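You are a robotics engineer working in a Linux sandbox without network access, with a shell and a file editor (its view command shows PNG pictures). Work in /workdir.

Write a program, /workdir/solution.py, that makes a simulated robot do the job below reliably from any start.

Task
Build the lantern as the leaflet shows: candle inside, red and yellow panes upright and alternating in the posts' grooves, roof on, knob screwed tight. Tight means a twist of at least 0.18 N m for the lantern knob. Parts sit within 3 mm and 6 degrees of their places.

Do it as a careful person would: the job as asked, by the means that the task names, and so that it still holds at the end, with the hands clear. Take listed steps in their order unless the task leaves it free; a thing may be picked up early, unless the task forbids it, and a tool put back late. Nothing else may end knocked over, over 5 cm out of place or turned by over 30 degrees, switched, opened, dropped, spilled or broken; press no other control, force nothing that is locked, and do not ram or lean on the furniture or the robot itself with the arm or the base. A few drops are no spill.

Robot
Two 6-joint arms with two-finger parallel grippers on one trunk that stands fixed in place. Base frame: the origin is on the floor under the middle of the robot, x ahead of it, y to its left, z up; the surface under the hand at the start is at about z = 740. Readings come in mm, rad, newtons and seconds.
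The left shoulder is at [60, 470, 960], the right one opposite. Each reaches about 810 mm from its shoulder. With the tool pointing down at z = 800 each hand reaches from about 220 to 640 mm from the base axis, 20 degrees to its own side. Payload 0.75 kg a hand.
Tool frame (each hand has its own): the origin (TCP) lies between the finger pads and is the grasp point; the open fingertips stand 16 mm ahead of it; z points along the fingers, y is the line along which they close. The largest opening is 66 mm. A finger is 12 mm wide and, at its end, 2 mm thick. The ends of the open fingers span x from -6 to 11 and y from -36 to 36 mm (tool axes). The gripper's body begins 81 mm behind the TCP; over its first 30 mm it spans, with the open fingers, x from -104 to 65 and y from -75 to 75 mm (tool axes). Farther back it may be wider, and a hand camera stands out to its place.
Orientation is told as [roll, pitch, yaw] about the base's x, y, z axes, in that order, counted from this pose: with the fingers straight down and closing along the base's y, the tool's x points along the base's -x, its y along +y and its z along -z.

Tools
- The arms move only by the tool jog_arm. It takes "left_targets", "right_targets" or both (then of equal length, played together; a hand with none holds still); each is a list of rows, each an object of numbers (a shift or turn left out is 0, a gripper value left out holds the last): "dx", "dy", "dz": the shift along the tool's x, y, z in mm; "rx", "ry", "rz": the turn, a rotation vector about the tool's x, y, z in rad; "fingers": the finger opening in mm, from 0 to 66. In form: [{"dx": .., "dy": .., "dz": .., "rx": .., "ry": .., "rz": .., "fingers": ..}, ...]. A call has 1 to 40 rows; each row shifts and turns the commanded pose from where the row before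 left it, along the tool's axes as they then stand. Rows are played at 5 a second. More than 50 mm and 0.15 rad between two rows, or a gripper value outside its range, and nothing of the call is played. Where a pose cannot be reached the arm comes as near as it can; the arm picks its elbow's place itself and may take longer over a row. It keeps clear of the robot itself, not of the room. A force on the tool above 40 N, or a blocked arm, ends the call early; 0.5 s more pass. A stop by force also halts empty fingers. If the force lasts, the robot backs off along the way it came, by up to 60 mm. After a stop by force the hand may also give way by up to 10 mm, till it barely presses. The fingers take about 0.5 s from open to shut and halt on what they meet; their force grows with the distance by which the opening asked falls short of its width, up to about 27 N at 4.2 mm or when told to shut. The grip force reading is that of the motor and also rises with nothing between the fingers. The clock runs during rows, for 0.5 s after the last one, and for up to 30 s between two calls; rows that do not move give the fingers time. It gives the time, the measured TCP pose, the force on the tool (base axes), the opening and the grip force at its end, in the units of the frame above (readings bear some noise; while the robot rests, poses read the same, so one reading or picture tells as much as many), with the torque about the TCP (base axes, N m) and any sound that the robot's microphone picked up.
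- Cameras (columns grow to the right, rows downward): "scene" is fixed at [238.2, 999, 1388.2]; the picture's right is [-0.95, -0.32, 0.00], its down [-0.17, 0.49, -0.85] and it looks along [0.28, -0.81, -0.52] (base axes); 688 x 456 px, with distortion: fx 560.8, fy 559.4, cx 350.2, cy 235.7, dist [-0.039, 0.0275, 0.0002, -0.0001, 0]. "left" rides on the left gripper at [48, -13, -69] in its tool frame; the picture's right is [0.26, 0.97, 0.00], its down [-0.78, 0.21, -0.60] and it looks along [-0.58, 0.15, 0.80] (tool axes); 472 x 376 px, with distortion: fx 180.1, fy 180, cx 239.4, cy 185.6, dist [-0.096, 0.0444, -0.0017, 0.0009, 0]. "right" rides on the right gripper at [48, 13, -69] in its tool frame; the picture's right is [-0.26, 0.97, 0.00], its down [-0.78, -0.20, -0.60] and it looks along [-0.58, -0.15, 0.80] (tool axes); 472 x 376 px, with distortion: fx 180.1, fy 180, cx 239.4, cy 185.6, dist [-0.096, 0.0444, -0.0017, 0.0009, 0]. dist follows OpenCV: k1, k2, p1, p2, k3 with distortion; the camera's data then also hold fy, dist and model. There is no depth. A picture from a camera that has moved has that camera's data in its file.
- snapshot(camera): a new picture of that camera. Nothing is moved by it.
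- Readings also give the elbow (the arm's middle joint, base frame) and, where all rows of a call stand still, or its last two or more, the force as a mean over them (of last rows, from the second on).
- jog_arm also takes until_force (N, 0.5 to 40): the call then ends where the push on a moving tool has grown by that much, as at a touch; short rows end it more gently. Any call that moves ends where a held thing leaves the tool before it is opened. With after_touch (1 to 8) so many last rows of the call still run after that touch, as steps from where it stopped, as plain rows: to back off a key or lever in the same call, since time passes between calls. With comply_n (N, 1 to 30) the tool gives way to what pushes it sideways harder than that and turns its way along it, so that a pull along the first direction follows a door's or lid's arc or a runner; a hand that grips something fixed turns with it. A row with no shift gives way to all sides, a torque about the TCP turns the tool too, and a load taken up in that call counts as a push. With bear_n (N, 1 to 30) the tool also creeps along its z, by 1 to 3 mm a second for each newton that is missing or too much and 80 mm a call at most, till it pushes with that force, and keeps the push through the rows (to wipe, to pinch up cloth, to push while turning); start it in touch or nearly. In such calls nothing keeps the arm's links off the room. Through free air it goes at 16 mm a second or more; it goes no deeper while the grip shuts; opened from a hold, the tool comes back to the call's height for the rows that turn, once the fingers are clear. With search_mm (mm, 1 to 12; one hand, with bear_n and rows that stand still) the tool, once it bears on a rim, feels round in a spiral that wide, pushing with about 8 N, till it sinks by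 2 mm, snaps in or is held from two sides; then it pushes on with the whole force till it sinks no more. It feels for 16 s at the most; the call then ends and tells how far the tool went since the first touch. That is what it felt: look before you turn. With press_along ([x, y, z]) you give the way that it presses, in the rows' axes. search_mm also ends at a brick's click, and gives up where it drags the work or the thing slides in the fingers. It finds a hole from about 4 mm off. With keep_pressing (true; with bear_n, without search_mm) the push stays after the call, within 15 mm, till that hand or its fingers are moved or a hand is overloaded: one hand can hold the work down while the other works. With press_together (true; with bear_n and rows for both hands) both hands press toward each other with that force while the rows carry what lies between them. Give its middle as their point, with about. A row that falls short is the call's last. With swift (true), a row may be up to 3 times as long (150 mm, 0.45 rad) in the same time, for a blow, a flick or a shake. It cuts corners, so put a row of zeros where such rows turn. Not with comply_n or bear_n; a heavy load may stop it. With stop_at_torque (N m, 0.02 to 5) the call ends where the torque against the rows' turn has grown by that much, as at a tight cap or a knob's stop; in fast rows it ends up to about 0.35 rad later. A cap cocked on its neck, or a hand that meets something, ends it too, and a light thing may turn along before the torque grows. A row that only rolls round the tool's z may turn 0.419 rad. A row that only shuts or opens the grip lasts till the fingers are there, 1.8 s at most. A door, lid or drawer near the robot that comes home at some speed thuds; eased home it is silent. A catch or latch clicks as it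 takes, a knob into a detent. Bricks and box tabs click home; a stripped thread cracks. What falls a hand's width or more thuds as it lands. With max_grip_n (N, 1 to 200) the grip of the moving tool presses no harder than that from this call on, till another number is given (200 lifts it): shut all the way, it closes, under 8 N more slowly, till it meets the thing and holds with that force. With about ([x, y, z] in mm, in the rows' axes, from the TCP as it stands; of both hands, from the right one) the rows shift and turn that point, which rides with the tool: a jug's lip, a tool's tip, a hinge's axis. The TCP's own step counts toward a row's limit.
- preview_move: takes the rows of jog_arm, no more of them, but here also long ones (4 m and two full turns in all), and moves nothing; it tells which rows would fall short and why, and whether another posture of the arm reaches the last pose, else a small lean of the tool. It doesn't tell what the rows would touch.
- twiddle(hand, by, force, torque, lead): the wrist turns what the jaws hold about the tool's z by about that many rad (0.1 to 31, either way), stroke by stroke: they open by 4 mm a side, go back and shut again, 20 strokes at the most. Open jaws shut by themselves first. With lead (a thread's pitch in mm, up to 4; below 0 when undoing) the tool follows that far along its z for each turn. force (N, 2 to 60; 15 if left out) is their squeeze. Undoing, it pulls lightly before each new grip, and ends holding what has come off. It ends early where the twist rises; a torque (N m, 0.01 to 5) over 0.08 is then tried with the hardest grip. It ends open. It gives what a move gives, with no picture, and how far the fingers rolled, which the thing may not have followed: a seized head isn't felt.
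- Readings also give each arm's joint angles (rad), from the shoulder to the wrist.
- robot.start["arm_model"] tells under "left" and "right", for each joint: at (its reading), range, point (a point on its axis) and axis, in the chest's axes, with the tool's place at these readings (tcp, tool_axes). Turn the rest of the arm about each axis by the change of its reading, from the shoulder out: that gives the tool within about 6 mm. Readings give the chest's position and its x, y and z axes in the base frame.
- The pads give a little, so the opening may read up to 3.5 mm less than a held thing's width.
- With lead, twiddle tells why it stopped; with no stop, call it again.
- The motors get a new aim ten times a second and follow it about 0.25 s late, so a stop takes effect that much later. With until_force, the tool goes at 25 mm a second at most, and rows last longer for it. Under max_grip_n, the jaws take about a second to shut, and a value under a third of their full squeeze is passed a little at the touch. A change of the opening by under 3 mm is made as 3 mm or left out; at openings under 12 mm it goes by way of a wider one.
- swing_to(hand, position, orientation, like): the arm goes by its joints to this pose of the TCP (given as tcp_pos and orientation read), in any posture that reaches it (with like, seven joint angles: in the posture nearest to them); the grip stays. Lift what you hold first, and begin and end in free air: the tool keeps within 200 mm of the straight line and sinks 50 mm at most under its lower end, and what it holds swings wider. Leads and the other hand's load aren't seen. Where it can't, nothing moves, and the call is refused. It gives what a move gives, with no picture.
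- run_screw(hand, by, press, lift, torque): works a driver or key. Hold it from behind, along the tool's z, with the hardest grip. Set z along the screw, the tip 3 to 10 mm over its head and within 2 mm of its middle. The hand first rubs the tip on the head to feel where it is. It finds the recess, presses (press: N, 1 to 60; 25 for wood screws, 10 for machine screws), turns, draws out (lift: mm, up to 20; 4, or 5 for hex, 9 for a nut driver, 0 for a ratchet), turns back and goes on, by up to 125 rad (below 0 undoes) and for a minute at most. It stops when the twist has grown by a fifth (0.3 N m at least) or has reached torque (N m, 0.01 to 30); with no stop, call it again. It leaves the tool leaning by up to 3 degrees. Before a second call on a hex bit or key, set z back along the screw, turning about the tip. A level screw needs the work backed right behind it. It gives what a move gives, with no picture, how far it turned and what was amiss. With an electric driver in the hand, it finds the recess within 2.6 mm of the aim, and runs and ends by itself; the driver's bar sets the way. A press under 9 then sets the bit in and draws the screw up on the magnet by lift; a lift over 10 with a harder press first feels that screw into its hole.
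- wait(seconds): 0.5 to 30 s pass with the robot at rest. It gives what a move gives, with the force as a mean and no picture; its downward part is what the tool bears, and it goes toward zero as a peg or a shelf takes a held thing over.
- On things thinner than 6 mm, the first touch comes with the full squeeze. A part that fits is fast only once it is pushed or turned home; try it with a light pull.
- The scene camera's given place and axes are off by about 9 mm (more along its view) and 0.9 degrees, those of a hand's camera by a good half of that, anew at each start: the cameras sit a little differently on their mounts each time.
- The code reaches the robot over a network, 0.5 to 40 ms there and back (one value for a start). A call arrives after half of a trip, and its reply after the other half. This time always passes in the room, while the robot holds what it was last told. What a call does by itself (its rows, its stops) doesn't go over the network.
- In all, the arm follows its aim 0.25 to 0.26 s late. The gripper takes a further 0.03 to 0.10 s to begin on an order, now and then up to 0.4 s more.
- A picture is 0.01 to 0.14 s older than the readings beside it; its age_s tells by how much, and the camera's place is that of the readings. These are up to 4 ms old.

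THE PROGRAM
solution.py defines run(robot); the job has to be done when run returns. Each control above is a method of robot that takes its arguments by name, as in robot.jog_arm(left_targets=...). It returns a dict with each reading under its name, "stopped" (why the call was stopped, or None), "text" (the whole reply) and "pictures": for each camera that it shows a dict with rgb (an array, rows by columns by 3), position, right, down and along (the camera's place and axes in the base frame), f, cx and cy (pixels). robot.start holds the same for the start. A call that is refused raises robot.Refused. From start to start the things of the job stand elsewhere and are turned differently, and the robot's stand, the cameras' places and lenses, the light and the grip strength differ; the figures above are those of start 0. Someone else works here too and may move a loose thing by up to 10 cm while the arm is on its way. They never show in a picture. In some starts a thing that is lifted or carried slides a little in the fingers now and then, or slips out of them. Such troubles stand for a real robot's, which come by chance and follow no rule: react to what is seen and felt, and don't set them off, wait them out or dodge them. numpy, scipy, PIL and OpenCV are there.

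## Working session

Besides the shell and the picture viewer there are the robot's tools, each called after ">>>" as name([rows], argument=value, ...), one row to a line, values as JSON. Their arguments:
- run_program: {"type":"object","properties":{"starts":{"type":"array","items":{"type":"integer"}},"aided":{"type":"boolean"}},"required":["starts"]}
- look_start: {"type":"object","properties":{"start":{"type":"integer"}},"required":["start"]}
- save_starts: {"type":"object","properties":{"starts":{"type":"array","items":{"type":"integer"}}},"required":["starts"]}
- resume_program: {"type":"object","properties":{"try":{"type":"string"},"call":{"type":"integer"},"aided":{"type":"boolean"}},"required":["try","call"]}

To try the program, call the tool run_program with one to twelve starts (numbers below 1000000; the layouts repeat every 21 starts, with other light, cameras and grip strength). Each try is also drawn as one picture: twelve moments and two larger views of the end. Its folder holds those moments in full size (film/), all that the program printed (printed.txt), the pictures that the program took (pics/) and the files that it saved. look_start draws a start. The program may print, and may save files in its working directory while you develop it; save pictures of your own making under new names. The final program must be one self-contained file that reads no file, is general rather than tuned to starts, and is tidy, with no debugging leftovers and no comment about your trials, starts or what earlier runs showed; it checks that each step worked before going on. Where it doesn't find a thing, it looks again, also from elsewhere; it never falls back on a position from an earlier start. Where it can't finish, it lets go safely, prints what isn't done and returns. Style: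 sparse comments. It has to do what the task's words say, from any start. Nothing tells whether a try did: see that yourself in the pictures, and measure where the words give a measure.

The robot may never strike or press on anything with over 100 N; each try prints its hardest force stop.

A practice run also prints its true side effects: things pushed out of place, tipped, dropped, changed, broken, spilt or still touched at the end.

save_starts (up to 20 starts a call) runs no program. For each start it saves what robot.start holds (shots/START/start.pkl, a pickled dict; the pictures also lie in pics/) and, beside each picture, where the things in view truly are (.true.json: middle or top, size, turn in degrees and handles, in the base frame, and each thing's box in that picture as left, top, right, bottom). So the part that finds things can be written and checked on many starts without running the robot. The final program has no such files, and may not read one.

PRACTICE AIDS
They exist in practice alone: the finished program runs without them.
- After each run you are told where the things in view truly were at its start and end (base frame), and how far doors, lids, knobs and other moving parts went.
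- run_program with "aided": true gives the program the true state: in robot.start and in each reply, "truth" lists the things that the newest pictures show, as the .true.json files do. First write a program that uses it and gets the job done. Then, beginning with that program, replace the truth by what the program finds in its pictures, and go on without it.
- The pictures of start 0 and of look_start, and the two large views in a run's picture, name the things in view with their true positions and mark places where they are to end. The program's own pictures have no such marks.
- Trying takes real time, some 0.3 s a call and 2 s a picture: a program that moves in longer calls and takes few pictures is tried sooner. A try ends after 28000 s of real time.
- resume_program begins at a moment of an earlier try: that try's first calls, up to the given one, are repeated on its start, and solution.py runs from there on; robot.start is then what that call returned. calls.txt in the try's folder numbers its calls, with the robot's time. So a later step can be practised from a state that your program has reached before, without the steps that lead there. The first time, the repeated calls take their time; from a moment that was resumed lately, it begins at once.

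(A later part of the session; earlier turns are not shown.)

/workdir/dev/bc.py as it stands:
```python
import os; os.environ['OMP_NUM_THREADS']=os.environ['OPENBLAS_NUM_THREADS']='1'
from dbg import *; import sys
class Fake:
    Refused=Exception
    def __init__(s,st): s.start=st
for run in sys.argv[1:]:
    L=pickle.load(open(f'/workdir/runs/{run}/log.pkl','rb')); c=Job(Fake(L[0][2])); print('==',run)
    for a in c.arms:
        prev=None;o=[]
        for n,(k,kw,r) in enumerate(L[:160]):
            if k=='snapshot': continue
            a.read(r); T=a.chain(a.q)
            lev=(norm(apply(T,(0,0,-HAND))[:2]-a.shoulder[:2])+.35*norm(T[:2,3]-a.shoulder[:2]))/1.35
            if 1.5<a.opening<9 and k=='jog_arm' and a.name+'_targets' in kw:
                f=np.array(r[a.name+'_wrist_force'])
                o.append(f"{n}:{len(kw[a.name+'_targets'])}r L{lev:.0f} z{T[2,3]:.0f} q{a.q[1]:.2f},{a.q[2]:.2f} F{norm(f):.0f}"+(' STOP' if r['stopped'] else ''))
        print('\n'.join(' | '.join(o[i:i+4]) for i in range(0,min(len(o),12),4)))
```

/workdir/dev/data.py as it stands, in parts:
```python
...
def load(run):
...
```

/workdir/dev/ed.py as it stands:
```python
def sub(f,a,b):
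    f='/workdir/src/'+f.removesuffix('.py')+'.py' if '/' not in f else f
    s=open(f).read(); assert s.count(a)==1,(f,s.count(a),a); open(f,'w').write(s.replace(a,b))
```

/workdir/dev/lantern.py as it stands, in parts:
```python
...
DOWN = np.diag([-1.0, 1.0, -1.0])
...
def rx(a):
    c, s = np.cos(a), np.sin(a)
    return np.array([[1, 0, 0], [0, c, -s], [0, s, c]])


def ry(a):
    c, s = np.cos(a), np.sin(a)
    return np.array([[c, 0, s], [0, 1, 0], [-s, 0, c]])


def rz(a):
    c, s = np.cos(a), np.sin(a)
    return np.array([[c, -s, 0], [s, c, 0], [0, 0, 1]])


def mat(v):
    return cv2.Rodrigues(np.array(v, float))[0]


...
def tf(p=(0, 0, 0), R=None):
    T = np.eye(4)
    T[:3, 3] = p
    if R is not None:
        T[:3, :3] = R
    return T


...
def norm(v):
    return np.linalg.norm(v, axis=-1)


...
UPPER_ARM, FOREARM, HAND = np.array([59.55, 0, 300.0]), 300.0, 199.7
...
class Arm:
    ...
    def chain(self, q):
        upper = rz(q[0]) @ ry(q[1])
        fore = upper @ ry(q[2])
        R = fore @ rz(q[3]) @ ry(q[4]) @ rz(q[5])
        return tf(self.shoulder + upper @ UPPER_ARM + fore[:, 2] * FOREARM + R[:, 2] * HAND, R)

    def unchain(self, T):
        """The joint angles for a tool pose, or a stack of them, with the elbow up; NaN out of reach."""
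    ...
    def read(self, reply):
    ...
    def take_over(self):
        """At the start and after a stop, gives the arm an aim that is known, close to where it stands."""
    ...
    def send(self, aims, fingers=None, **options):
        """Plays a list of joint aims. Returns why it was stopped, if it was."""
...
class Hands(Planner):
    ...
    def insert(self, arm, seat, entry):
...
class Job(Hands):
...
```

>>> run_program(starts=[48,49,50,72,54,51])

```text
start 48: the program ran to its end; ended at 149 s after 53 calls; force stops 0; side effects: none; picture: runs/038_start48/film.png
truly, at the start (base frame, mm): lantern base middle [617.0, 137.0, 840.0], turned -11.0 degrees; battery candle middle [437.0, 94.0, 775.0], turned 18.0 degrees; lantern post middle [402.0, 450.0, 811.0], turned -176.0 degrees; lantern post middle [406.0, 395.0, 811.0], turned -176.0 degrees; lantern post middle [410.0, 340.0, 811.0], turned -176.0 degrees; lantern post middle [452.0, 454.0, 811.0], turned -176.0 degrees; lantern post middle [456.0, 399.0, 811.0], turned -176.0 degrees; lantern post middle [460.0, 344.0, 811.0], turned -176.0 degrees; yellow lantern pane middle [415.0, -123.0, 802.0], turned -82.0 degrees; red lantern pane middle [428.0, -215.0, 802.0], turned -82.0 degrees; yellow lantern pane middle [441.0, -307.0, 802.0], turned -82.0 degrees; red lantern pane middle [479.0, -114.0, 802.0], turned -82.0 degrees; yellow lantern pane middle [491.0, -207.0, 802.0], turned -82.0 degrees; red lantern pane middle [504.0, -299.0, 802.0], turned -82.0 degrees; lantern roof middle [715.0, 462.0, 768.0], turned 167.0 degrees; lantern knob middle [432.0, 18.0, 754.0], turned -30.0 degrees
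truly, at the end (base frame, mm): lantern base middle [466.0, 611.0, 840.0], turned 121.0 degrees; battery candle middle [437.0, 94.0, 775.0], turned 18.0 degrees; lantern post middle [402.0, 450.0, 811.0], turned -176.0 degrees; lantern post middle [406.0, 395.0, 811.0], turned -176.0 degrees; lantern post middle [410.0, 340.0, 811.0], turned -176.0 degrees; lantern post middle [452.0, 454.0, 811.0], turned -176.0 degrees; lantern post middle [456.0, 399.0, 811.0], turned -176.0 degrees; lantern post middle [460.0, 344.0, 811.0], turned -176.0 degrees; yellow lantern pane middle [415.0, -123.0, 802.0], turned -82.0 degrees; red lantern pane middle [428.0, -215.0, 802.0], turned -82.0 degrees; yellow lantern pane middle [441.0, -307.0, 802.0], turned -82.0 degrees; red lantern pane middle [479.0, -114.0, 802.0], turned -82.0 degrees; yellow lantern pane middle [491.0, -207.0, 802.0], turned -82.0 degrees; red lantern pane middle [504.0, -299.0, 802.0], turned -82.0 degrees; lantern roof middle [715.0, 462.0, 768.0], turned 167.0 degrees; lantern knob middle [432.0, 18.0, 754.0], turned -30.0 degrees
END n=53 t=None cpu=41

start 49: the program ran to its end; ended at 262 s after 134 calls; force stops 21, the hardest at 40 N; side effects: lantern base is still touched; picture: runs/038_start49/film.png
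truly, at the start (base frame, mm): lantern base middle [632.0, -113.0, 840.0], turned 81.0 degrees; battery candle middle [342.0, -133.0, 775.0], turned 167.0 degrees; lantern post middle [359.0, 394.0, 811.0], turned 176.0 degrees; lantern post middle [355.0, 339.0, 811.0], turned 176.0 degrees; lantern post middle [352.0, 284.0, 811.0], turned 176.0 degrees; lantern post middle [409.0, 390.0, 811.0], turned 176.0 degrees; lantern post middle [405.0, 335.0, 811.0], turned 176.0 degrees; lantern post middle [402.0, 280.0, 811.0], turned 176.0 degrees; yellow lantern pane middle [404.0, -50.0, 802.0], turned -92.0 degrees; red lantern pane middle [401.0, -143.0, 802.0], turned -92.0 degrees; yellow lantern pane middle [399.0, -236.0, 802.0], turned -92.0 degrees; red lantern pane middle [468.0, -52.0, 802.0], turned -92.0 degrees; yellow lantern pane middle [465.0, -145.0, 802.0], turned -92.0 degrees; red lantern pane middle [463.0, -238.0, 802.0], turned -92.0 degrees; lantern roof middle [606.0, 158.0, 768.0], turned -103.0 degrees; lantern knob middle [595.0, -351.0, 754.0], turned 68.0 degrees
truly, at the end (base frame, mm): lantern base middle [603.0, -148.0, 853.0], turned 75.0 degrees; battery candle middle [342.0, -133.0, 775.0], turned 167.0 degrees; lantern post middle [359.0, 394.0, 811.0], turned 176.0 degrees; lantern post middle [355.0, 339.0, 811.0], turned 176.0 degrees; lantern post middle [352.0, 284.0, 811.0], turned 176.0 degrees; lantern post middle [409.0, 390.0, 811.0], turned 176.0 degrees; lantern post middle [405.0, 335.0, 811.0], turned 176.0 degrees; lantern post middle [402.0, 280.0, 811.0], turned 176.0 degrees; yellow lantern pane middle [404.0, -50.0, 802.0], turned -92.0 degrees; red lantern pane middle [401.0, -143.0, 802.0], turned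 -92.0 degrees; yellow lantern pane middle [399.0, -236.0, 802.0], turned -92.0 degrees; red lantern pane middle [468.0, -52.0, 802.0], turned -92.0 degrees; yellow lantern pane middle [465.0, -145.0, 802.0], turned -92.0 degrees; red lantern pane middle [463.0, -238.0, 802.0], turned -92.0 degrees; lantern roof middle [606.0, 158.0, 768.0], turned -103.0 degrees; lantern knob middle [595.0, -351.0, 754.0], turned 68.0 degrees
  TROUBLE 127 the right arm was stopped: stopped in row 4 (right hand): the force on the tool passed its limit
  TROUBLE 131 the right arm was stopped: stopped in row 4 (right hand): the force on the tool passed its limit
Not done: candle, posts, panes, roof, knob, tightening; the right arm was stopped: stopped in row 4 (right han
END n=134 t=262.5 cpu=65

start 50: the program ran to its end; ended at 158 s after 56 calls; force stops 1, the hardest at 40 N; side effects: none; picture: runs/038_start50/film.png
truly, at the start (base frame, mm): lantern base middle [614.0, 88.0, 840.0], turned 76.0 degrees; battery candle middle [466.0, 112.0, 775.0], turned 41.0 degrees; lantern post middle [392.0, 338.0, 811.0], turned -180.0 degrees; lantern post middle [392.0, 283.0, 811.0], turned -180.0 degrees; lantern post middle [392.0, 228.0, 811.0], turned -180.0 degrees; lantern post middle [442.0, 338.0, 811.0], turned -180.0 degrees; lantern post middle [442.0, 283.0, 811.0], turned -180.0 degrees; lantern post middle [442.0, 228.0, 811.0], turned -180.0 degrees; yellow lantern pane middle [469.0, -148.0, 802.0], turned -73.0 degrees; red lantern pane middle [497.0, -237.0, 802.0], turned -73.0 degrees; yellow lantern pane middle [525.0, -325.0, 802.0], turned -73.0 degrees; red lantern pane middle [530.0, -129.0, 802.0], turned -73.0 degrees; yellow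 lantern pane middle [558.0, -217.0, 802.0], turned -73.0 degrees; red lantern pane middle [586.0, -306.0, 802.0], turned -73.0 degrees; lantern roof middle [622.0, 402.0, 768.0], turned 5.0 degrees; lantern knob middle [417.0, -14.0, 754.0], turned -67.0 degrees
truly, at the end (base frame, mm): lantern base middle [417.0, 482.0, 840.0], turned 55.0 degrees; battery candle middle [466.0, 112.0, 775.0], turned 41.0 degrees; lantern post middle [392.0, 338.0, 811.0], turned -180.0 degrees; lantern post middle [392.0, 283.0, 811.0], turned -180.0 degrees; lantern post middle [392.0, 228.0, 811.0], turned -180.0 degrees; lantern post middle [442.0, 338.0, 811.0], turned -180.0 degrees; lantern post middle [442.0, 283.0, 811.0], turned -180.0 degrees; lantern post middle [442.0, 228.0, 811.0], turned -180.0 degrees; yellow lantern pane middle [469.0, -148.0, 802.0], turned -73.0 degrees; red lantern pane middle [497.0, -237.0, 802.0], turned -73.0 degrees; yellow lantern pane middle [525.0, -325.0, 802.0], turned -73.0 degrees; red lantern pane middle [530.0, -129.0, 802.0], turned -73.0 degrees; yellow lantern pane middle [558.0, -217.0, 802.0], turned -73.0 degrees; red lantern pane middle [586.0, -306.0, 802.0], turned -73.0 degrees; lantern roof middle [622.0, 402.0, 768.0], turned 5.0 degrees; lantern knob middle [417.0, -14.0, 754.0], turned -67.0 degrees
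  TROUBLE 44 the left arm was stopped: stopped in row 7 (left hand): the force on the tool passed its limit at
END n=56 t=None cpu=44

start 72: the program ran to its end; ended at 243 s after 120 calls; force stops 17, the hardest at 40 N; side effects: none; picture: runs/038_start72/film.png
truly, at the start (base frame, mm): lantern base middle [578.0, -15.0, 840.0], turned -110.0 degrees; battery candle middle [721.0, -214.0, 775.0], turned -169.0 degrees; lantern post middle [500.0, 284.0, 811.0], turned 180.0 degrees; lantern post middle [500.0, 229.0, 811.0], turned 180.0 degrees; lantern post middle [500.0, 174.0, 811.0], turned 180.0 degrees; lantern post middle [550.0, 283.0, 811.0], turned 180.0 degrees; lantern post middle [550.0, 228.0, 811.0], turned 180.0 degrees; lantern post middle [550.0, 173.0, 811.0], turned 180.0 degrees; yellow lantern pane middle [500.0, -228.0, 802.0], turned -94.0 degrees; red lantern pane middle [493.0, -321.0, 802.0], turned -94.0 degrees; yellow lantern pane middle [486.0, -414.0, 802.0], turned -94.0 degrees; red lantern pane middle [564.0, -233.0, 802.0], turned -94.0 degrees; yellow lantern pane middle [557.0, -325.0, 802.0], turned -94.0 degrees; red lantern pane middle [550.0, -418.0, 802.0], turned -94.0 degrees; lantern roof middle [714.0, 258.0, 768.0], turned -83.0 degrees; lantern knob middle [646.0, -256.0, 754.0], turned -55.0 degrees
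truly, at the end (base frame, mm): lantern base middle [541.0, 429.0, 840.0], turned -2.0 degrees; battery candle middle [721.0, -214.0, 775.0], turned -169.0 degrees; lantern post middle [499.0, 290.0, 811.0], turned 177.0 degrees; lantern post middle [496.0, 235.0, 811.0], turned 177.0 degrees; lantern post middle [493.0, 180.0, 811.0], turned 177.0 degrees; lantern post middle [549.0, 287.0, 811.0], turned 177.0 degrees; lantern post middle [546.0, 232.0, 811.0], turned 177.0 degrees; lantern post middle [543.0, 178.0, 811.0], turned 177.0 degrees; yellow lantern pane middle [500.0, -228.0, 802.0], turned -94.0 degrees; red lantern pane middle [493.0, -321.0, 802.0], turned -94.0 degrees; yellow lantern pane middle [486.0, -414.0, 802.0], turned -94.0 degrees; red lantern pane middle [564.0, -233.0, 802.0], turned -94.0 degrees; yellow lantern pane middle [557.0, -325.0, 802.0], turned -94.0 degrees; red lantern pane middle [550.0, -418.0, 802.0], turned -94.0 degrees; lantern roof middle [714.0, 258.0, 768.0], turned -83.0 degrees; lantern knob middle [646.0, -256.0, 754.0], turned -55.0 degrees
  TROUBLE 100 the left arm was stopped: stopped in row 6 (left hand): the force on the tool passed its limit a
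  TROUBLE 104 the left arm was stopped: stopped in row 4 (left hand): the force on the tool passed its limit a
  TROUBLE 108 the left arm was stopped: stopped in row 4 (left hand): the force on the tool passed its limit a
END n=120 t=None cpu=64

start 54: the program ran to its end; ended at 160 s after 59 calls; force stops 2, the hardest at 40 N; side effects: none; picture: runs/038_start54/film.png
truly, at the start (base frame, mm): lantern base middle [635.0, 112.0, 840.0], turned -86.0 degrees; battery candle middle [690.0, -76.0, 775.0], turned 12.0 degrees; lantern post middle [411.0, 453.0, 811.0], turned -163.0 degrees; lantern post middle [427.0, 400.0, 811.0], turned -163.0 degrees; lantern post middle [443.0, 347.0, 811.0], turned -163.0 degrees; lantern post middle [459.0, 467.0, 811.0], turned -163.0 degrees; lantern post middle [475.0, 414.0, 811.0], turned -163.0 degrees; lantern post middle [491.0, 361.0, 811.0], turned -163.0 degrees; yellow lantern pane middle [426.0, -91.0, 802.0], turned -85.0 degrees; red lantern pane middle [433.0, -184.0, 802.0], turned -85.0 degrees; yellow lantern pane middle [441.0, -277.0, 802.0], turned -85.0 degrees; red lantern pane middle [490.0, -86.0, 802.0], turned -85.0 degrees; yellow lantern pane middle [497.0, -179.0, 802.0], turned -85.0 degrees; red lantern pane middle [504.0, -272.0, 802.0], turned -85.0 degrees; lantern roof middle [677.0, 486.0, 768.0], turned -17.0 degrees; lantern knob middle [600.0, -83.0, 754.0], turned -108.0 degrees
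truly, at the end (base frame, mm): lantern base middle [459.0, 191.0, 840.0], turned -161.0 degrees; battery candle middle [690.0, -76.0, 775.0], turned 12.0 degrees; lantern post middle [411.0, 453.0, 811.0], turned -163.0 degrees; lantern post middle [427.0, 400.0, 811.0], turned -163.0 degrees; lantern post middle [443.0, 347.0, 811.0], turned -163.0 degrees; lantern post middle [459.0, 467.0, 811.0], turned -163.0 degrees; lantern post middle [475.0, 414.0, 811.0], turned -163.0 degrees; lantern post middle [491.0, 361.0, 811.0], turned -163.0 degrees; yellow lantern pane middle [426.0, -91.0, 802.0], turned -85.0 degrees; red lantern pane middle [433.0, -184.0, 802.0], turned -85.0 degrees; yellow lantern pane middle [441.0, -277.0, 802.0], turned -85.0 degrees; red lantern pane middle [490.0, -86.0, 802.0], turned -85.0 degrees; yellow lantern pane middle [497.0, -179.0, 802.0], turned -85.0 degrees; red lantern pane middle [504.0, -272.0, 802.0], turned -85.0 degrees; lantern roof middle [677.0, 486.0, 768.0], turned -17.0 degrees; lantern knob middle [600.0, -83.0, 754.0], turned -108.0 degrees
  TROUBLE 44 the left arm was stopped: stopped in row 7 (left hand): the force on the tool passed its limit at
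  TROUBLE 48 the left arm was stopped: stopped in row 8 (left hand): the force on the tool passed its limit at
END n=59 t=None cpu=43

start 51: the program ran to its end; ended at 236 s after 127 calls; force stops 21, the hardest at 40 N; side effects: lantern base is still touched; picture: runs/038_start51/film.png
truly, at the start (base frame, mm): lantern base middle [578.0, -15.0, 840.0], turned -110.0 degrees; battery candle middle [721.0, -214.0, 775.0], turned -169.0 degrees; lantern post middle [500.0, 284.0, 811.0], turned 180.0 degrees; lantern post middle [500.0, 229.0, 811.0], turned 180.0 degrees; lantern post middle [500.0, 174.0, 811.0], turned 180.0 degrees; lantern post middle [550.0, 283.0, 811.0], turned 180.0 degrees; lantern post middle [550.0, 228.0, 811.0], turned 180.0 degrees; lantern post middle [550.0, 173.0, 811.0], turned 180.0 degrees; yellow lantern pane middle [500.0, -228.0, 802.0], turned -94.0 degrees; red lantern pane middle [493.0, -321.0, 802.0], turned -94.0 degrees; yellow lantern pane middle [486.0, -414.0, 802.0], turned -94.0 degrees; red lantern pane middle [564.0, -233.0, 802.0], turned -94.0 degrees; yellow lantern pane middle [557.0, -325.0, 802.0], turned -94.0 degrees; red lantern pane middle [550.0, -418.0, 802.0], turned -94.0 degrees; lantern roof middle [714.0, 258.0, 768.0], turned -83.0 degrees; lantern knob middle [646.0, -256.0, 754.0], turned -55.0 degrees
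truly, at the end (base frame, mm): lantern base middle [458.0, 56.0, 849.0], turned -135.0 degrees; battery candle middle [721.0, -214.0, 775.0], turned -169.0 degrees; lantern post middle [499.0, 231.0, 811.0], turned 179.0 degrees; lantern post middle [499.0, 176.0, 811.0], turned 179.0 degrees; lantern post middle [550.0, 285.0, 811.0], turned 179.0 degrees; lantern post middle [549.0, 231.0, 811.0], turned 179.0 degrees; lantern post middle [549.0, 176.0, 811.0], turned 179.0 degrees; yellow lantern pane middle [500.0, -228.0, 802.0], turned -94.0 degrees; red lantern pane middle [493.0, -321.0, 802.0], turned -94.0 degrees; yellow lantern pane middle [486.0, -414.0, 802.0], turned -94.0 degrees; red lantern pane middle [564.0, -233.0, 802.0], turned -94.0 degrees; yellow lantern pane middle [557.0, -325.0, 802.0], turned -94.0 degrees; red lantern pane middle [550.0, -418.0, 802.0], turned -94.0 degrees; lantern roof middle [714.0, 258.0, 768.0], turned -83.0 degrees; lantern knob middle [646.0, -256.0, 754.0], turned -55.0 degrees; post holder middle [524.0, 231.0, 752.0], turned -91.0 degrees
  TROUBLE 123 the left arm was stopped: stopped in row 4 (left hand): the force on the tool passed its limit a
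  TROUBLE 127 the left arm was stopped: stopped in row 4 (left hand): the force on the tool passed its limit a
Not done: candle, posts, panes, roof, knob, tightening; the left arm was stopped: stopped in row 4 (left hand)
END n=127 t=235.7 cpu=68
```

```bash
cd /workdir/dev && python3 bc.py 038_start48 038_start49 038_start50 038_start54 038_start72 038_start51; grep -h "skim" ../runs/038*/out.txt
```

```text
== 038_start48
43:3r L548 z914 q0.67,1.24 F14 | 44:7r L539 z934 q0.61,1.27 F22 | 45:40r L480 z1084 q0.40,1.13 F14 | 46:25r L475 z954 q0.54,1.35 F4
48:11r L475 z923 q0.58,1.40 F8

== 038_start49

54:3r L610 z914 q0.94,0.89 F8 | 55:13r L607 z913 q0.92,0.90 F19 STOP | 59:40r L609 z919 q0.92,0.84 F3 STOP | 63:40r L612 z940 q0.93,0.71 F9 STOP
67:35r L610 z928 q0.94,0.70 F3 STOP | 71:40r L609 z923 q0.94,0.70 F7 STOP | 75:40r L608 z921 q0.94,0.70 F17 STOP | 79:40r L607 z921 q0.93,0.70 F9 STOP
83:40r L607 z920 q0.93,0.69 F20 STOP | 87:40r L605 z921 q0.93,0.71 F8 STOP | 91:40r L604 z921 q0.93,0.69 F7 STOP | 95:40r L603 z921 q0.93,0.68 F20 STOP
== 038_start50
42:3r L558 z916 q0.75,1.25 F16 | 43:9r L541 z918 q0.69,1.34 F35 | 44:40r L548 z925 q0.69,1.27 F3 STOP | 48:40r L379 z1067 q0.13,1.72 F4
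49:8r L375 z945 q0.30,1.93 F3 | 51:10r L377 z916 q0.37,1.95 F9

== 038_start54
43:3r L566 z922 q0.72,1.14 F15 | 44:10r L557 z923 q0.69,1.18 F16 STOP | 48:28r L561 z939 q0.69,1.09 F8 STOP | 52:26r L493 z950 q0.56,1.33 F3
54:11r L489 z921 q0.57,1.39 F12

== 038_start72
43:3r L596 z918 q0.85,0.90 F6 | 44:14r L592 z920 q0.83,0.92 F20 STOP | 48:40r L594 z955 q0.84,0.76 F10 STOP | 52:40r L592 z952 q0.84,0.73 F4 STOP
56:40r L589 z943 q0.85,0.73 F3 STOP | 60:40r L588 z936 q0.85,0.72 F3 STOP | 64:40r L586 z933 q0.85,0.72 F3 STOP | 68:40r L584 z927 q0.85,0.72 F7 STOP
72:40r L582 z926 q0.86,0.71 F21 STOP | 76:40r L580 z928 q0.85,0.70 F11 STOP | 80:40r L578 z929 q0.85,0.69 F17 STOP | 84:40r L576 z931 q0.85,0.69 F7 STOP

== 038_start51
46:3r L598 z917 q0.87,0.87 F7 | 47:13r L595 z918 q0.85,0.89 F22 STOP | 51:40r L596 z958 q0.85,0.71 F9 STOP | 55:40r L595 z949 q0.86,0.72 F4 STOP
59:40r L594 z938 q0.87,0.71 F3 STOP | 63:40r L592 z931 q0.87,0.73 F5 STOP | 67:40r L590 z928 q0.87,0.71 F10 STOP | 71:40r L588 z925 q0.87,0.71 F7 STOP
75:40r L585 z924 q0.87,0.71 F8 STOP | 79:40r L583 z924 q0.86,0.71 F9 STOP | 83:40r L582 z925 q0.86,0.71 F7 STOP | 87:40r L581 z927 q0.86,0.70 F18 STOP

site skim 10.0 0.0 [-7.  7.]
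site skim 71.0 11.0 [-42. -42.]
site skim 17.0 0.0 [-14.  14.]
site skim 61.0 1.0 [-42.  42.]
site skim 30.0 0.0 [-26.  15.]
site skim 61.0 1.0 [-42.  42.]
```

```bash
cd /workdir/dev && cat > bd.py <<'EOF'
import os; os.environ['OMP_NUM_THREADS']=os.environ['OPENBLAS_NUM_THREADS']='1'
from dbg import *; import sys
class Fake:
    Refused=Exception
    def __init__(s,st): s.start=st
run,arm,n0,n1=sys.argv[1],sys.argv[2],int(sys.argv[3]),int(sys.argv[4])
L=pickle.load(open(f'/workdir/runs/{run}/log.pkl','rb')); c=Job(Fake(L[0][2])); a=getattr(c,arm)
C=None
for n,(k,kw,r) in enumerate(L[:n1+1]):
    if k=='snapshot': continue
    rows=[]
    if k=='swing_to' and kw['hand']==arm:
        ro,pi,ya=kw['orientation']; C=tf(kw['position'],rz(ya)@ry(pi)@rx(ro)@DOWN)
    if k=='jog_arm' and arm+'_targets' in kw:
        for w in kw[arm+'_targets']:
            C=C@tf([w.get(x,0) for x in ('dx','dy','dz')],mat([w.get(x,0) for x in ('rx','ry','rz')])); rows.append(C)
    a.read(r)
    if n>=n0:
        print(n,k,len(rows),f"t={r['time']}",'q',a.q.round(3),'F',r[arm+'_wrist_force'],'z',r[arm+'_tcp_pos'][2],(r['stopped'] or '')[:20])
        if r['stopped']:
            m=int(r['stopped'].split()[3])
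            for T in rows[:m+1]: print('      aim',a.unchain(T).round(3),T[:3,3].round())
            if '-t' in sys.argv: print(r['text'][-900:])
        elif C is not None: print('      aim',a.unchain(C).round(3))
EOF
python3 bd.py 038_start49 right 42 52 -t | cut -c1-420
```

```text
43 jog_arm 0 t=139.2 q [0.44 0.56 1.07 0.33 1.37 1.94] F [-11.8, -4.3, -2.7] z 981.1 
      aim [0.43 0.54 1.06 0.34 1.37 1.94]
44 jog_arm 30 t=145.8 q [-0.19 -0.26  1.88  0.01  1.52 -0.2 ] F [6.9, -0.4, 1.6] z 1050.6 
      aim [-0.19 -0.28  1.88  0.01  1.52 -0.21]
46 jog_arm 40 t=155.4 q [ 0.6   0.58  1.29 -0.85  0.56 -1.71] F [-8.4, -6.3, 0.4] z 975.4 
      aim [ 0.61  0.56  1.28 -0.86  0.55 -1.71]
47 jog_arm 9 t=157.8 q [ 0.75  0.73  1.18 -0.99  0.38 -2.  ] F [-6.8, -7.2, 2.1] z 943.8 
      aim [ 0.75  0.71  1.18 -1.01  0.37 -1.98]
49 jog_arm 4 t=159.4 q [ 0.73  0.83  1.05 -0.93  0.4  -2.06] F [-8.2, -8.7, 2.3] z 928.3 
      aim [ 0.73  0.82  1.03 -0.93  0.4  -2.06]
51 jog_arm 5 t=161.2 q [ 0.72  0.94  0.88 -0.79  0.43 -2.22] F [-10.5, -9.4, 1.0] z 916.3 
      aim [ 0.72  0.92  0.88 -0.81  0.42 -2.21]
52 jog_arm 1 t=161.9 q [ 0.72  0.94  0.88 -0.79  0.42 -2.23] F [3.3, 2.9, -1.8] z 916.8 
      aim [ 0.71  0.9   0.89 -0.81  0.41 -2.21]
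```

```bash
cd /workdir/dev && sed -i '2i import numpy; ' bd.py && sed -i 's/^C=None/C=None; np.set_printoptions(precision=3,suppress=True,linewidth=200)/' bd.py && python3 bd.py 038_start49 right 54 63 -t | cut -c1-420 | grep -v "^left\|^chest\|^right_\(elbow\|joint\|ori\|tcp\)\|^time"; python3 bd.py 038_start50 left 42 48 | cut -c1-200
```

```text
54 jog_arm 3 t=163.9 q [ 0.72   0.937  0.891 -0.815  0.414 -2.2  ] F [5.1, 5.8, -0.7] z 913.4 
      aim [ 0.715  0.894  0.9   -0.823  0.406 -2.191]
55 jog_arm 13 t=165.7 q [ 0.716  0.921  0.905 -0.771  0.442 -2.243] F [-14.0, -12.2, 1.6] z 913.5 stopped in row 6 (ri
      aim [ 0.72   0.86   0.855 -0.797  0.414 -2.227] [651. -28. 986.]
      aim [ 0.72   0.851  0.847 -0.771  0.425 -2.255] [651. -28. 993.]
      aim [ 0.72   0.843  0.859 -0.749  0.432 -2.282] [648. -30. 992.]
      aim [ 0.715  0.807  0.929 -0.798  0.408 -2.227] [645. -37. 990.]
      aim [ 0.714  0.774  0.994 -0.848  0.387 -2.173] [640. -43. 989.]
      aim [ 0.713  0.743  1.054 -0.9    0.369 -2.117] [634. -48. 988.]
      aim [ 0.712  0.714  1.11  -0.953  0.354 -2.061] [629. -53. 987.]
-0.028, 0.016]
right_wrist_force: [-14.0, -12.2, 1.6]
right_moment: [0.16, 0.03, 0.07]
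right_grip_width: 5.8
right_grip_force: 22.1
right joints allow a turn about the tool's z of: [5.236, -0.698]
stops so far: 1, the hardest at 40 N
stopped in row 6 (right hand): the force on the tool passed its limit at 40 N (the readings are from after the stop); the commanded pose is now the measured one
56 wait 0 t=167.2 q [ 0.716  0.922  0.903 -0.771  0.443 -2.242] F [-13.2, -12.4, 0.3] z 913.5 
      aim [ 0.708  0.61   1.31  -1.177  0.309 -1.824]
58 swing_to 0 t=169.0 q [ 0.716  0.922  0.902 -0.77   0.445 -2.243] F [2.4, 0.4, -6.6] z 913.9 
      aim [ 0.716  0.874  0.876 -0.779  0.433 -2.242]
59 jog_arm 40 t=170.8 q [ 0.716  0.924  0.838 -0.601  0.555 -2.424] F [2.1, 2.2, -1.5] z 918.8 stopped in row 7 (ri
      aim [ 0.716  0.844  0.863 -0.752  0.447 -2.271] [650. -35. 987.]
      aim [ 0.716  0.834  0.853 -0.723  0.461 -2.303] [649. -35. 996.]
      aim [ 0.716  0.822  0.836 -0.689  0.482 -2.342] [ 649.  -36. 1007.]
      aim [ 0.717  0.81   0.816 -0.652  0.507 -2.384] [ 648.  -36. 1020.]
      aim [ 0.717  0.799  0.785 -0.61   0.541 -2.433] [ 647.  -37. 1036.]
      aim [ 0.717  0.791  0.747 -0.571  0.578 -2.48 ] [ 646.  -38. 1052.]
      aim [ 0.717  0.787  0.703 -0.534  0.619 -2.524] [ 644.  -39. 1068.]
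      aim [ 0.717  0.778  0.668 -0.505  0.656 -2.561] [ 642.  -41. 1083.]
[0.015, -0.028, 0.016]
right_wrist_force: [2.1, 2.2, -1.5]
right_moment: [-0.07, 0.14, -0.09]
right_grip_width: 5.8
right_grip_force: 22.0
right joints allow a turn about the tool's z of: [5.411, -0.524]
stops so far: 2, the hardest at 40 N
stopped in row 7 (right hand): the force on the tool passed its limit at 40 N (the readings are from after the stop); the commanded pose is now the measured one
60 wait 0 t=172.3 q [ 0.716  0.924  0.837 -0.602  0.555 -2.425] F [2.0, 2.1, -2.3] z 918.7 
      aim [ 1.253  0.679  1.124 -1.088  0.702 -1.783]
62 swing_to 0 t=174.2 q [ 0.716  0.924  0.837 -0.603  0.556 -2.425] F [-3.3, -2.8, -8.3] z 918.8 
      aim [ 0.716  0.876  0.81  -0.61   0.543 -2.425]
63 jog_arm 40 t=176.2 q [ 0.716  0.93   0.713 -0.458  0.731 -2.591] F [-5.4, -4.5, -4.9] z 940.0 stopped in row 8 (ri
      aim [ 0.716  0.848  0.794 -0.591  0.561 -2.445] [647. -38. 992.]
      aim [ 0.716  0.84   0.78  -0.572  0.579 -2.468] [ 646.  -39. 1001.]
      aim [ 0.716  0.831  0.755 -0.547  0.607 -2.499] [ 645.  -39. 1014.]
      aim [ 0.716  0.823  0.723 -0.519  0.642 -2.534] [ 644.  -40. 1028.]
      aim [ 0.716  0.817  0.682 -0.489  0.682 -2.571] [ 643.  -41. 1044.]
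      aim [ 0.716  0.795  0.671 -0.472  0.711 -2.594] [ 640.  -44. 1059.]
      aim [ 0.716  0.77   0.668 -0.458  0.736 -2.613] [ 636.  -48. 1074.]
      aim [ 0.716  0.744  0.668 -0.445  0.76  -2.631] [ 631.  -51. 1088.]
      aim [ 0.716  0.717  0.669 -0.434  0.784 -2.647] [ 626.  -56. 1102.]
5, -0.028, 0.016]
right_wrist_force: [-5.4, -4.5, -4.9]
right_moment: [0.11, -0.17, 0.04]
right_grip_width: 5.8
right_grip_force: 21.8
right joints allow a turn about the tool's z of: [5.585, -0.349]
stops so far: 3, the hardest at 40 N
stopped in row 8 (right hand): the force on the tool passed its limit at 40 N (the readings are from after the stop); the commanded pose is now the measured one
42 jog_arm 3 t=129.9 q [-0.433  0.749  1.251 -1.272  0.614 -1.579] F [-13.3, 7.4, 3.0] z 915.9 
      aim [-0.437  0.742  1.227 -1.278  0.617 -1.585]
43 jog_arm 9 t=132.6 q [-0.423  0.688  1.343 -1.269  0.627 -1.563] F [27.4, -13.7, -17.6] z 917.8 
      aim [-0.413  0.594  1.338 -1.293  0.627 -1.557]
44 jog_arm 40 t=135.2 q [-0.422  0.687  1.27  -1.059  0.687 -1.812] F [1.8, 0.0, -2.6] z 925.6 stopped in row 7 (le
      aim [-0.421  0.615  1.298 -1.252  0.636 -1.606] [601. 104. 981.]
      aim [-0.421  0.601  1.29  -1.224  0.643 -1.64 ] [600. 105. 990.]
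      aim [-0.421  0.582  1.276 -1.182  0.654 -1.692] [ 599.  105. 1004.]
      aim [-0.421  0.562  1.257 -1.135  0.669 -1.751] [ 598.  106. 1019.]
      aim [-0.421  0.543  1.235 -1.088  0.687 -1.811] [ 597.  107. 1035.]
      aim [-0.421  0.526  1.21  -1.043  0.707 -1.869] [ 596.  108. 1051.]
      aim [-0.421  0.512  1.18  -1.     0.729 -1.925] [ 595.  108. 1067.]
      aim [-0.42   0.499  1.147 -0.959  0.754 -1.981] [ 593.  109. 1083.]
45 wait 0 t=136.7 q [-0.422  0.688  1.274 -1.073  0.684 -1.8  ] F [1.7, -1.4, -1.8] z 924.3 
      aim [ 0.56   0.103  1.692 -0.981  1.782 -1.184]
47 swing_to 0 t=138.7 q [-0.423  0.688  1.274 -1.071  0.681 -1.8  ] F [0.0, 0.6, -7.7] z 924.3 
      aim [-0.422  0.646  1.249 -1.086  0.682 -1.8  ]
48 jog_arm 40 t=147.2 q [ 0.553  0.13   1.724 -0.955  1.751 -1.162] F [1.7, 1.4, -3.2] z 1066.9 
      aim [ 0.56   0.115  1.726 -0.974  1.756 -1.146]
```

```bash
cd /workdir && ls -d runs/034* runs/035*; cat runs/034*/printed.txt | cut -c1-200 | head -50; cat runs/034*/solution.py | head -40; cat dev/resume.py
```

```text
runs/035_start33
import os; os.environ['OMP_NUM_THREADS']=os.environ['OPENBLAS_NUM_THREADS']='1'
import sys,shutil; sys.path.insert(0,'/workdir/dev')
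from dbg import *
CK,UNTIL='033_start33/ck/c81.pkl','candle'
def run(robot):
    rec=Rec(robot); hook(rec,True); dumps(rec); out=sys.stdout; sys.stdout=open('out.txt','w',buffering=1); Arm.laden=False
    c=undump('/workdir/runs/'+CK,rec)[0]; un=Job.undone
    c.overview=View(pickle.load(open('/workdir/runs/'+CK.split('/')[0]+'/log.pkl','rb'))[0][2]['pictures']['scene'])
    Job.undone=lambda s: un(s) if UNTIL in un(s) and rec.n<110 else []
    try: c.build()
    except Exception as e: print('EXC',repr(e))
    finally: rec.save(); sys.stdout=outls: cannot access 'runs/034*': No such file or directory
cat: 'runs/034*/printed.txt': No such file or directory
cat: 'runs/034*/solution.py': No such file or directory
```

```bash
cd /workdir && cat > dev/p_lift.py <<'EOF'
import os; os.environ['OMP_NUM_THREADS']=os.environ['OPENBLAS_NUM_THREADS']='1'
import sys; sys.path.insert(0,'/workdir/dev')
from dbg import *
np.set_printoptions(precision=3,suppress=True,linewidth=200)
def taus(a):
    r=a.reply; F=np.array(r[a.name+'_wrist_force']); M=np.array(r[a.name+'_moment']); P=a.chain(a.q)[:3,3]
    ax=rz(a.q[0])[:,1]; el=a.shoulder+rz(a.q[0])@ry(a.q[1])@UPPER_ARM
    return [round(float((np.cross((P-o)/1000,F)+M)@ax),1) for o in (a.shoulder,el)],round(float(norm(F)))
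def run(robot):
    c=Job(robot); a=min(c.arms,key=lambda a:a.opening); a.laden=True
    out=open('out.txt','w',buffering=1)
    def show(tag,aim): print(tag,f"t={a.reply['time']}",'q',a.q[1:3],'lead',((a.q-aim)[1:3]*1000).round(),taus(a),'z',a.reply[a.name+'_tcp_pos'][2],file=out)
    a.take_over(); aim=a.command.copy(); show('start',aim)
    aim[2]=a.q[2]-.05
    for k in range(16):
        aim=aim.copy(); aim[1]-=.015
        s=a.send([aim]); show(k,aim)
        if s: print(s,file=out); break
        if k%4==3: a.read(robot.wait(seconds=2)); show(' wait',aim)
EOF
cp dev/p_lift.py solution.py
```

```text
(no output)
```

>>> resume_program(try="038_start49", call=54)

```text
start 49: the program crashed; ended at 164 s after 0 calls; force stops 0; side effects: lantern base is still touched; picture: runs/039_start49/film.png
truly, at the start (base frame, mm): lantern base middle [632.0, -113.0, 840.0], turned 81.0 degrees; battery candle middle [342.0, -133.0, 775.0], turned 167.0 degrees; lantern post middle [359.0, 394.0, 811.0], turned 176.0 degrees; lantern post middle [355.0, 339.0, 811.0], turned 176.0 degrees; lantern post middle [352.0, 284.0, 811.0], turned 176.0 degrees; lantern post middle [409.0, 390.0, 811.0], turned 176.0 degrees; lantern post middle [405.0, 335.0, 811.0], turned 176.0 degrees; lantern post middle [402.0, 280.0, 811.0], turned 176.0 degrees; yellow lantern pane middle [404.0, -50.0, 802.0], turned -92.0 degrees; red lantern pane middle [401.0, -143.0, 802.0], turned -92.0 degrees; yellow lantern pane middle [399.0, -236.0, 802.0], turned -92.0 degrees; red lantern pane middle [468.0, -52.0, 802.0], turned -92.0 degrees; yellow lantern pane middle [465.0, -145.0, 802.0], turned -92.0 degrees; red lantern pane middle [463.0, -238.0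, 802.0], turned -92.0 degrees; lantern roof middle [606.0, 158.0, 768.0], turned -103.0 degrees; lantern knob middle [595.0, -351.0, 754.0], turned 68.0 degrees
truly, at the end (base frame, mm): lantern base middle [656.0, -27.0, 840.0], turned 81.0 degrees; battery candle middle [342.0, -133.0, 775.0], turned 167.0 degrees; lantern post middle [359.0, 394.0, 811.0], turned 176.0 degrees; lantern post middle [355.0, 339.0, 811.0], turned 176.0 degrees; lantern post middle [352.0, 284.0, 811.0], turned 176.0 degrees; lantern post middle [409.0, 390.0, 811.0], turned 176.0 degrees; lantern post middle [405.0, 335.0, 811.0], turned 176.0 degrees; lantern post middle [402.0, 280.0, 811.0], turned 176.0 degrees; yellow lantern pane middle [404.0, -50.0, 802.0], turned -92.0 degrees; red lantern pane middle [401.0, -143.0, 802.0], turned -92.0 degrees; yellow lantern pane middle [399.0, -236.0, 802.0], turned -92.0 degrees; red lantern pane middle [468.0, -52.0, 802.0], turned -92.0 degrees; yellow lantern pane middle [465.0, -145.0, 802.0], turned -92.0 degrees; red lantern pane middle [463.0, -238.0, 802.0], turned -92.0 degrees; lantern roof middle [606.0, 158.0, 768.0], turned -103.0 degrees; lantern knob middle [595.0, -351.0, 754.0], turned 68.0 degrees
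Traceback (most recent call last):
  File "solution.py", line 10, in run
    c=Job(robot); a=min(c.arms,key=lambda a:a.opening); a.laden=True
  File "/workdir/dev/lantern.py", line 1039, in __init__
    self.left, self.right = self.arms = [Arm(robot, self.belief, name) for name in ('left', 'right')]
                                         ~~~^^^^^^^^^^^^^^^^^^^^^^^^^^
  File "/workdir/dev/lantern.py", line 673, in __init__
    told = View(robot.start['pictures'][name]).told
                ~~~~~~~~~~~~~~~~~~~~~~~^^^^^^
KeyError: 'left'
```

```bash
cd /workdir && cat $(ls -d runs/* | tail -1)/out.txt
```

```text
cat: runs/039_start49/out.txt: No such file or directory
```

```bash
cd /workdir && python3 - <<'EOF'
import sys; sys.path.insert(0,'dev')
from ed import sub
sub('/workdir/dev/p_lift.py','''    c=Job(robot); a=''','''    class F: start=pickle.load(open('/workdir/runs/038_start'+os.getcwd().split('start')[-1]+'/log.pkl','rb'))[0][2]
    c=Job(F)
    for a in c.arms: a.robot=robot; a.read(robot.start)
    a=''')
EOF
cp dev/p_lift.py solution.py; cd runs/039_start49 && python3 - <<'EOF'
import runpy,pickle
L=pickle.load(open('/workdir/runs/038_start49/log.pkl','rb'))
class R:
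    start=L[54][2]; Refused=Exception
    def __getattr__(s,n): return lambda **k:L[54][2]
runpy.run_path('/workdir/solution.py')['run'](R()); print(open('out.txt').read()[:200])
EOF
```

```text
start t=163.9 q [0.937 0.891] lead [48. 27.] ([0.2, -1.0], 8) z 913.4
0 t=163.9 q [0.937 0.891] lead [63. 50.] ([0.2, -1.0], 8) z 913.4
1 t=163.9 q [0.937 0.891] lead [78. 50.] ([0.2, -1.0], 8) z 913.
```

>>> resume_program(try="038_start49", call=54)

```text
start 49: the program ran to its end; ended at 171 s after 7 calls; force stops 1, the hardest at 40 N; side effects: lantern base is still touched; picture: runs/040_start49/film.png
truly, at the start (base frame, mm): lantern base middle [632.0, -113.0, 840.0], turned 81.0 degrees; battery candle middle [342.0, -133.0, 775.0], turned 167.0 degrees; lantern post middle [359.0, 394.0, 811.0], turned 176.0 degrees; lantern post middle [355.0, 339.0, 811.0], turned 176.0 degrees; lantern post middle [352.0, 284.0, 811.0], turned 176.0 degrees; lantern post middle [409.0, 390.0, 811.0], turned 176.0 degrees; lantern post middle [405.0, 335.0, 811.0], turned 176.0 degrees; lantern post middle [402.0, 280.0, 811.0], turned 176.0 degrees; yellow lantern pane middle [404.0, -50.0, 802.0], turned -92.0 degrees; red lantern pane middle [401.0, -143.0, 802.0], turned -92.0 degrees; yellow lantern pane middle [399.0, -236.0, 802.0], turned -92.0 degrees; red lantern pane middle [468.0, -52.0, 802.0], turned -92.0 degrees; yellow lantern pane middle [465.0, -145.0, 802.0], turned -92.0 degrees; red lantern pane middle [463.0, -238.0, 802.0], turned -92.0 degrees; lantern roof middle [606.0, 158.0, 768.0], turned -103.0 degrees; lantern knob middle [595.0, -351.0, 754.0], turned 68.0 degrees
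truly, at the end (base frame, mm): lantern base middle [658.0, -26.0, 842.0], turned 81.0 degrees; battery candle middle [342.0, -133.0, 775.0], turned 167.0 degrees; lantern post middle [359.0, 394.0, 811.0], turned 176.0 degrees; lantern post middle [355.0, 339.0, 811.0], turned 176.0 degrees; lantern post middle [352.0, 284.0, 811.0], turned 176.0 degrees; lantern post middle [409.0, 390.0, 811.0], turned 176.0 degrees; lantern post middle [405.0, 335.0, 811.0], turned 176.0 degrees; lantern post middle [402.0, 280.0, 811.0], turned 176.0 degrees; yellow lantern pane middle [404.0, -50.0, 802.0], turned -92.0 degrees; red lantern pane middle [401.0, -143.0, 802.0], turned -92.0 degrees; yellow lantern pane middle [399.0, -236.0, 802.0], turned -92.0 degrees; red lantern pane middle [468.0, -52.0, 802.0], turned -92.0 degrees; yellow lantern pane middle [465.0, -145.0, 802.0], turned -92.0 degrees; red lantern pane middle [463.0, -238.0, 802.0], turned -92.0 degrees; lantern roof middle [606.0, 158.0, 768.0], turned -103.0 degrees; lantern knob middle [595.0, -351.0, 754.0], turned 68.0 degrees
```

```bash
cd /workdir && cat $(ls -d runs/* | tail -1)/out.txt
```

```text
start t=164.7 q [0.938 0.89 ] lead [48. 26.] ([2.9, 2.0], 4) z 913.2
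0 t=165.6 q [0.937 0.868] lead [63. 28.] ([8.5, 5.3], 12) z 922.5
1 t=166.3 q [0.937 0.869] lead [78. 29.] ([10.7, 4.4], 22) z 922.8
2 t=167.2 q [0.937 0.869] lead [93. 29.] ([11.5, 4.1], 27) z 922.7
3 t=167.9 q [0.937 0.869] lead [107.  29.] ([14.1, 5.3], 32) z 923.3
 wait t=170.4 q [0.937 0.869] lead [107.  29.] ([14.3, 5.4], 32) z 923.4
4 t=171.4 q [0.942 0.876] lead [128.  36.] ([3.1, 2.0], 4) z 915.7
stopped in row 1 (right hand): the force on the tool passed its limit at 40 N (the readings are from after the stop); the commanded pose is now the measured one
```

```bash
cd /workdir/dev && sed -i "s/        elif C is not None: print/        elif '-a' in sys.argv and rows:\n            for T in rows[:14]: print('      aim',a.unchain(T).round(3),T[:3,3].round())\n        elif C is not None: print/" bd.py && python3 bd.py 038_start50 left 48 48 -a; python3 bd.py 038_start54 left 43 52 -a | grep -v wait; grep -h "grip_force" /dev/null; python3 - <<'EOF'
import pickle
for s in (48,49,50,51,54,72):
    L=pickle.load(open(f'/workdir/runs/038_start{s}/log.pkl','rb'))
    print(s,max(max(r.get('left_grip_force',0),r.get('right_grip_force',0)) for _,_,r in L),[ (r['left_wrist_force'],r['right_wrist_force']) for k,_,r in L if k=='wait'][:1])
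EOF
```

```text
48 jog_arm 40 t=147.2 q [ 0.553  0.13   1.724 -0.955  1.751 -1.162] F [1.7, 1.4, -3.2] z 1066.9 
      aim [-0.421  0.616  1.226 -1.06   0.695 -1.838] [600. 106. 989.]
      aim [-0.416  0.604  1.216 -1.037  0.705 -1.868] [602. 109. 998.]
      aim [-0.413  0.602  1.182 -1.003  0.726 -1.912] [ 604.  109. 1009.]
      aim [-0.409  0.604  1.14  -0.966  0.75  -1.96 ] [ 608.  110. 1020.]
      aim [-0.409  0.59   1.114 -0.932  0.773 -2.007] [ 607.  111. 1035.]
      aim [-0.409  0.577  1.085 -0.898  0.798 -2.053] [ 605.  112. 1050.]
      aim [-0.409  0.565  1.052 -0.866  0.826 -2.101] [ 604.  112. 1066.]
      aim [-0.409  0.556  1.014 -0.834  0.857 -2.148] [ 603.  113. 1082.]
      aim [-0.409  0.551  0.971 -0.803  0.89  -2.194] [ 601.  114. 1098.]
      aim [-0.409  0.549  0.921 -0.775  0.926 -2.24 ] [ 600.  115. 1114.]
      aim [-0.397  0.522  0.971 -0.79   0.94  -2.208] [ 594.  122. 1109.]
      aim [-0.374  0.477  1.049 -0.827  0.939 -2.149] [ 587.  136. 1109.]
      aim [-0.351  0.436  1.118 -0.86   0.943 -2.092] [ 581.  149. 1108.]
      aim [-0.327  0.398  1.181 -0.891  0.951 -2.039] [ 575.  162. 1108.]
43 jog_arm 3 t=133.7 q [-0.49   0.719  1.139 -0.418  0.546 -2.594] F [-13.1, 7.8, 0.5] z 922.2 
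      aim [-0.493  0.704  1.127 -0.429  0.538 -2.583] [631. 115. 938.]
      aim [-0.493  0.704  1.127 -0.429  0.538 -2.583] [631. 115. 938.]
      aim [-0.493  0.704  1.127 -0.429  0.538 -2.583] [631. 115. 938.]
44 jog_arm 10 t=135.9 q [-0.494  0.686  1.184 -0.416  0.565 -2.59 ] F [-14.3, 6.5, -1.7] z 922.6 stopped in row 7 (le
      aim [-0.491  0.676  1.11  -0.419  0.545 -2.598] [634. 115. 964.]
      aim [-0.489  0.648  1.092 -0.409  0.552 -2.612] [637. 116. 989.]
      aim [-0.489  0.641  1.081 -0.398  0.569 -2.625] [636. 116. 997.]
      aim [-0.489  0.633  1.097 -0.396  0.583 -2.626] [632. 118. 992.]
      aim [-0.488  0.604  1.15  -0.409  0.561 -2.609] [625. 122. 991.]
      aim [-0.482  0.577  1.202 -0.423  0.541 -2.593] [621. 129. 990.]
      aim [-0.482  0.55   1.25  -0.437  0.521 -2.576] [615. 133. 989.]
      aim [-0.481  0.532  1.283 -0.447  0.509 -2.564] [610. 135. 988.]
      aim [-0.481  0.524  1.297 -0.451  0.503 -2.559]
47 swing_to 0 t=140.5 q [-0.494  0.686  1.182 -0.408  0.566 -2.595] F [-1.4, 0.0, -7.6] z 922.8 
      aim [-0.494  0.643  1.156 -0.42   0.556 -2.59 ]
48 jog_arm 28 t=142.6 q [-0.478  0.689  1.091 -0.404  0.747 -2.56 ] F [-4.9, 3.7, -5.3] z 938.4 stopped in row 8 (le
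      aim [-0.493  0.615  1.132 -0.405  0.579 -2.61 ] [625. 118. 990.]
      aim [-0.493  0.606  1.119 -0.393  0.599 -2.625] [624. 118. 999.]
      aim [-0.493  0.594  1.096 -0.377  0.631 -2.645] [ 623.  119. 1011.]
      aim [-0.493  0.582  1.067 -0.359  0.67  -2.668] [ 622.  119. 1026.]
      aim [-0.486  0.572  1.035 -0.353  0.71  -2.674] [ 622.  122. 1042.]
      aim [-0.477  0.563  1.077 -0.425  0.733 -2.562] [ 612.  123. 1029.]
      aim [-0.466  0.555  1.091 -0.495  0.762 -2.45 ] [ 605.  123. 1029.]
      aim [-0.455  0.547  1.105 -0.56   0.798 -2.341] [ 597.  123. 1029.]
      aim [-0.445  0.539  1.119 -0.615  0.837 -2.242] [ 589.  123. 1028.]
      aim [-0.296  0.538  1.319 -0.797  1.485 -1.207]
51 swing_to 0 t=146.3 q [-0.478  0.691  1.09  -0.397  0.748 -2.562] F [-3.1, 0.7, -8.9] z 937.4 
      aim [-0.478  0.648  1.064 -0.409  0.737 -2.561]
52 jog_arm 26 t=152.0 q [-0.302  0.557  1.325 -0.771  1.486 -1.211] F [0.9, -0.4, -3.2] z 950.4 
      aim [-0.477  0.621  1.033 -0.396  0.765 -2.581] [ 617.  122. 1005.]
      aim [-0.477  0.613  1.012 -0.385  0.792 -2.596] [ 616.  122. 1016.]
      aim [-0.477  0.604  0.974 -0.371  0.835 -2.618] [ 615.  123. 1032.]
      aim [-0.471  0.598  0.931 -0.365  0.881 -2.628] [ 615.  126. 1048.]
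      aim [-0.465  0.589  0.951 -0.396  0.912 -2.574] [ 607.  127. 1044.]
      aim [-0.453  0.576  0.976 -0.464  0.934 -2.457] [ 599.  127. 1044.]
      aim [-0.442  0.563  0.999 -0.526  0.964 -2.345] [ 590.  128. 1044.]
      aim [-0.431  0.551  1.02  -0.58   0.998 -2.241] [ 581.  129. 1044.]
      aim [-0.42   0.541  1.039 -0.627  1.036 -2.146] [ 572.  131. 1044.]
      aim [-0.409  0.531  1.057 -0.666  1.076 -2.058] [ 563.  133. 1044.]
      aim [-0.399  0.522  1.073 -0.7    1.119 -1.976] [ 554.  136. 1044.]
      aim [-0.388  0.514  1.088 -0.727  1.162 -1.901] [ 545.  140. 1043.]
      aim [-0.378  0.506  1.103 -0.75   1.207 -1.83 ] [ 536.  144. 1043.]
      aim [-0.369  0.499  1.116 -0.768  1.252 -1.763] [ 527.  148. 1043.]
48 33.4 []
49 22.5 [([5.2, 0.0, 2.8], [-8.5, -5.1, 1.0])]
50 30.2 [([1.7, -1.4, -1.8], [2.4, 0.6, 1.4])]
51 20.4 [([-10.6, 11.0, -0.1], [2.6, -0.4, 0.2])]
54 33.3 [([-13.8, 6.2, -1.0], [1.2, 0.0, 0.6])]
72 21.7 [([-13.0, 13.9, -0.1], [1.1, 0.5, 1.3])]
```

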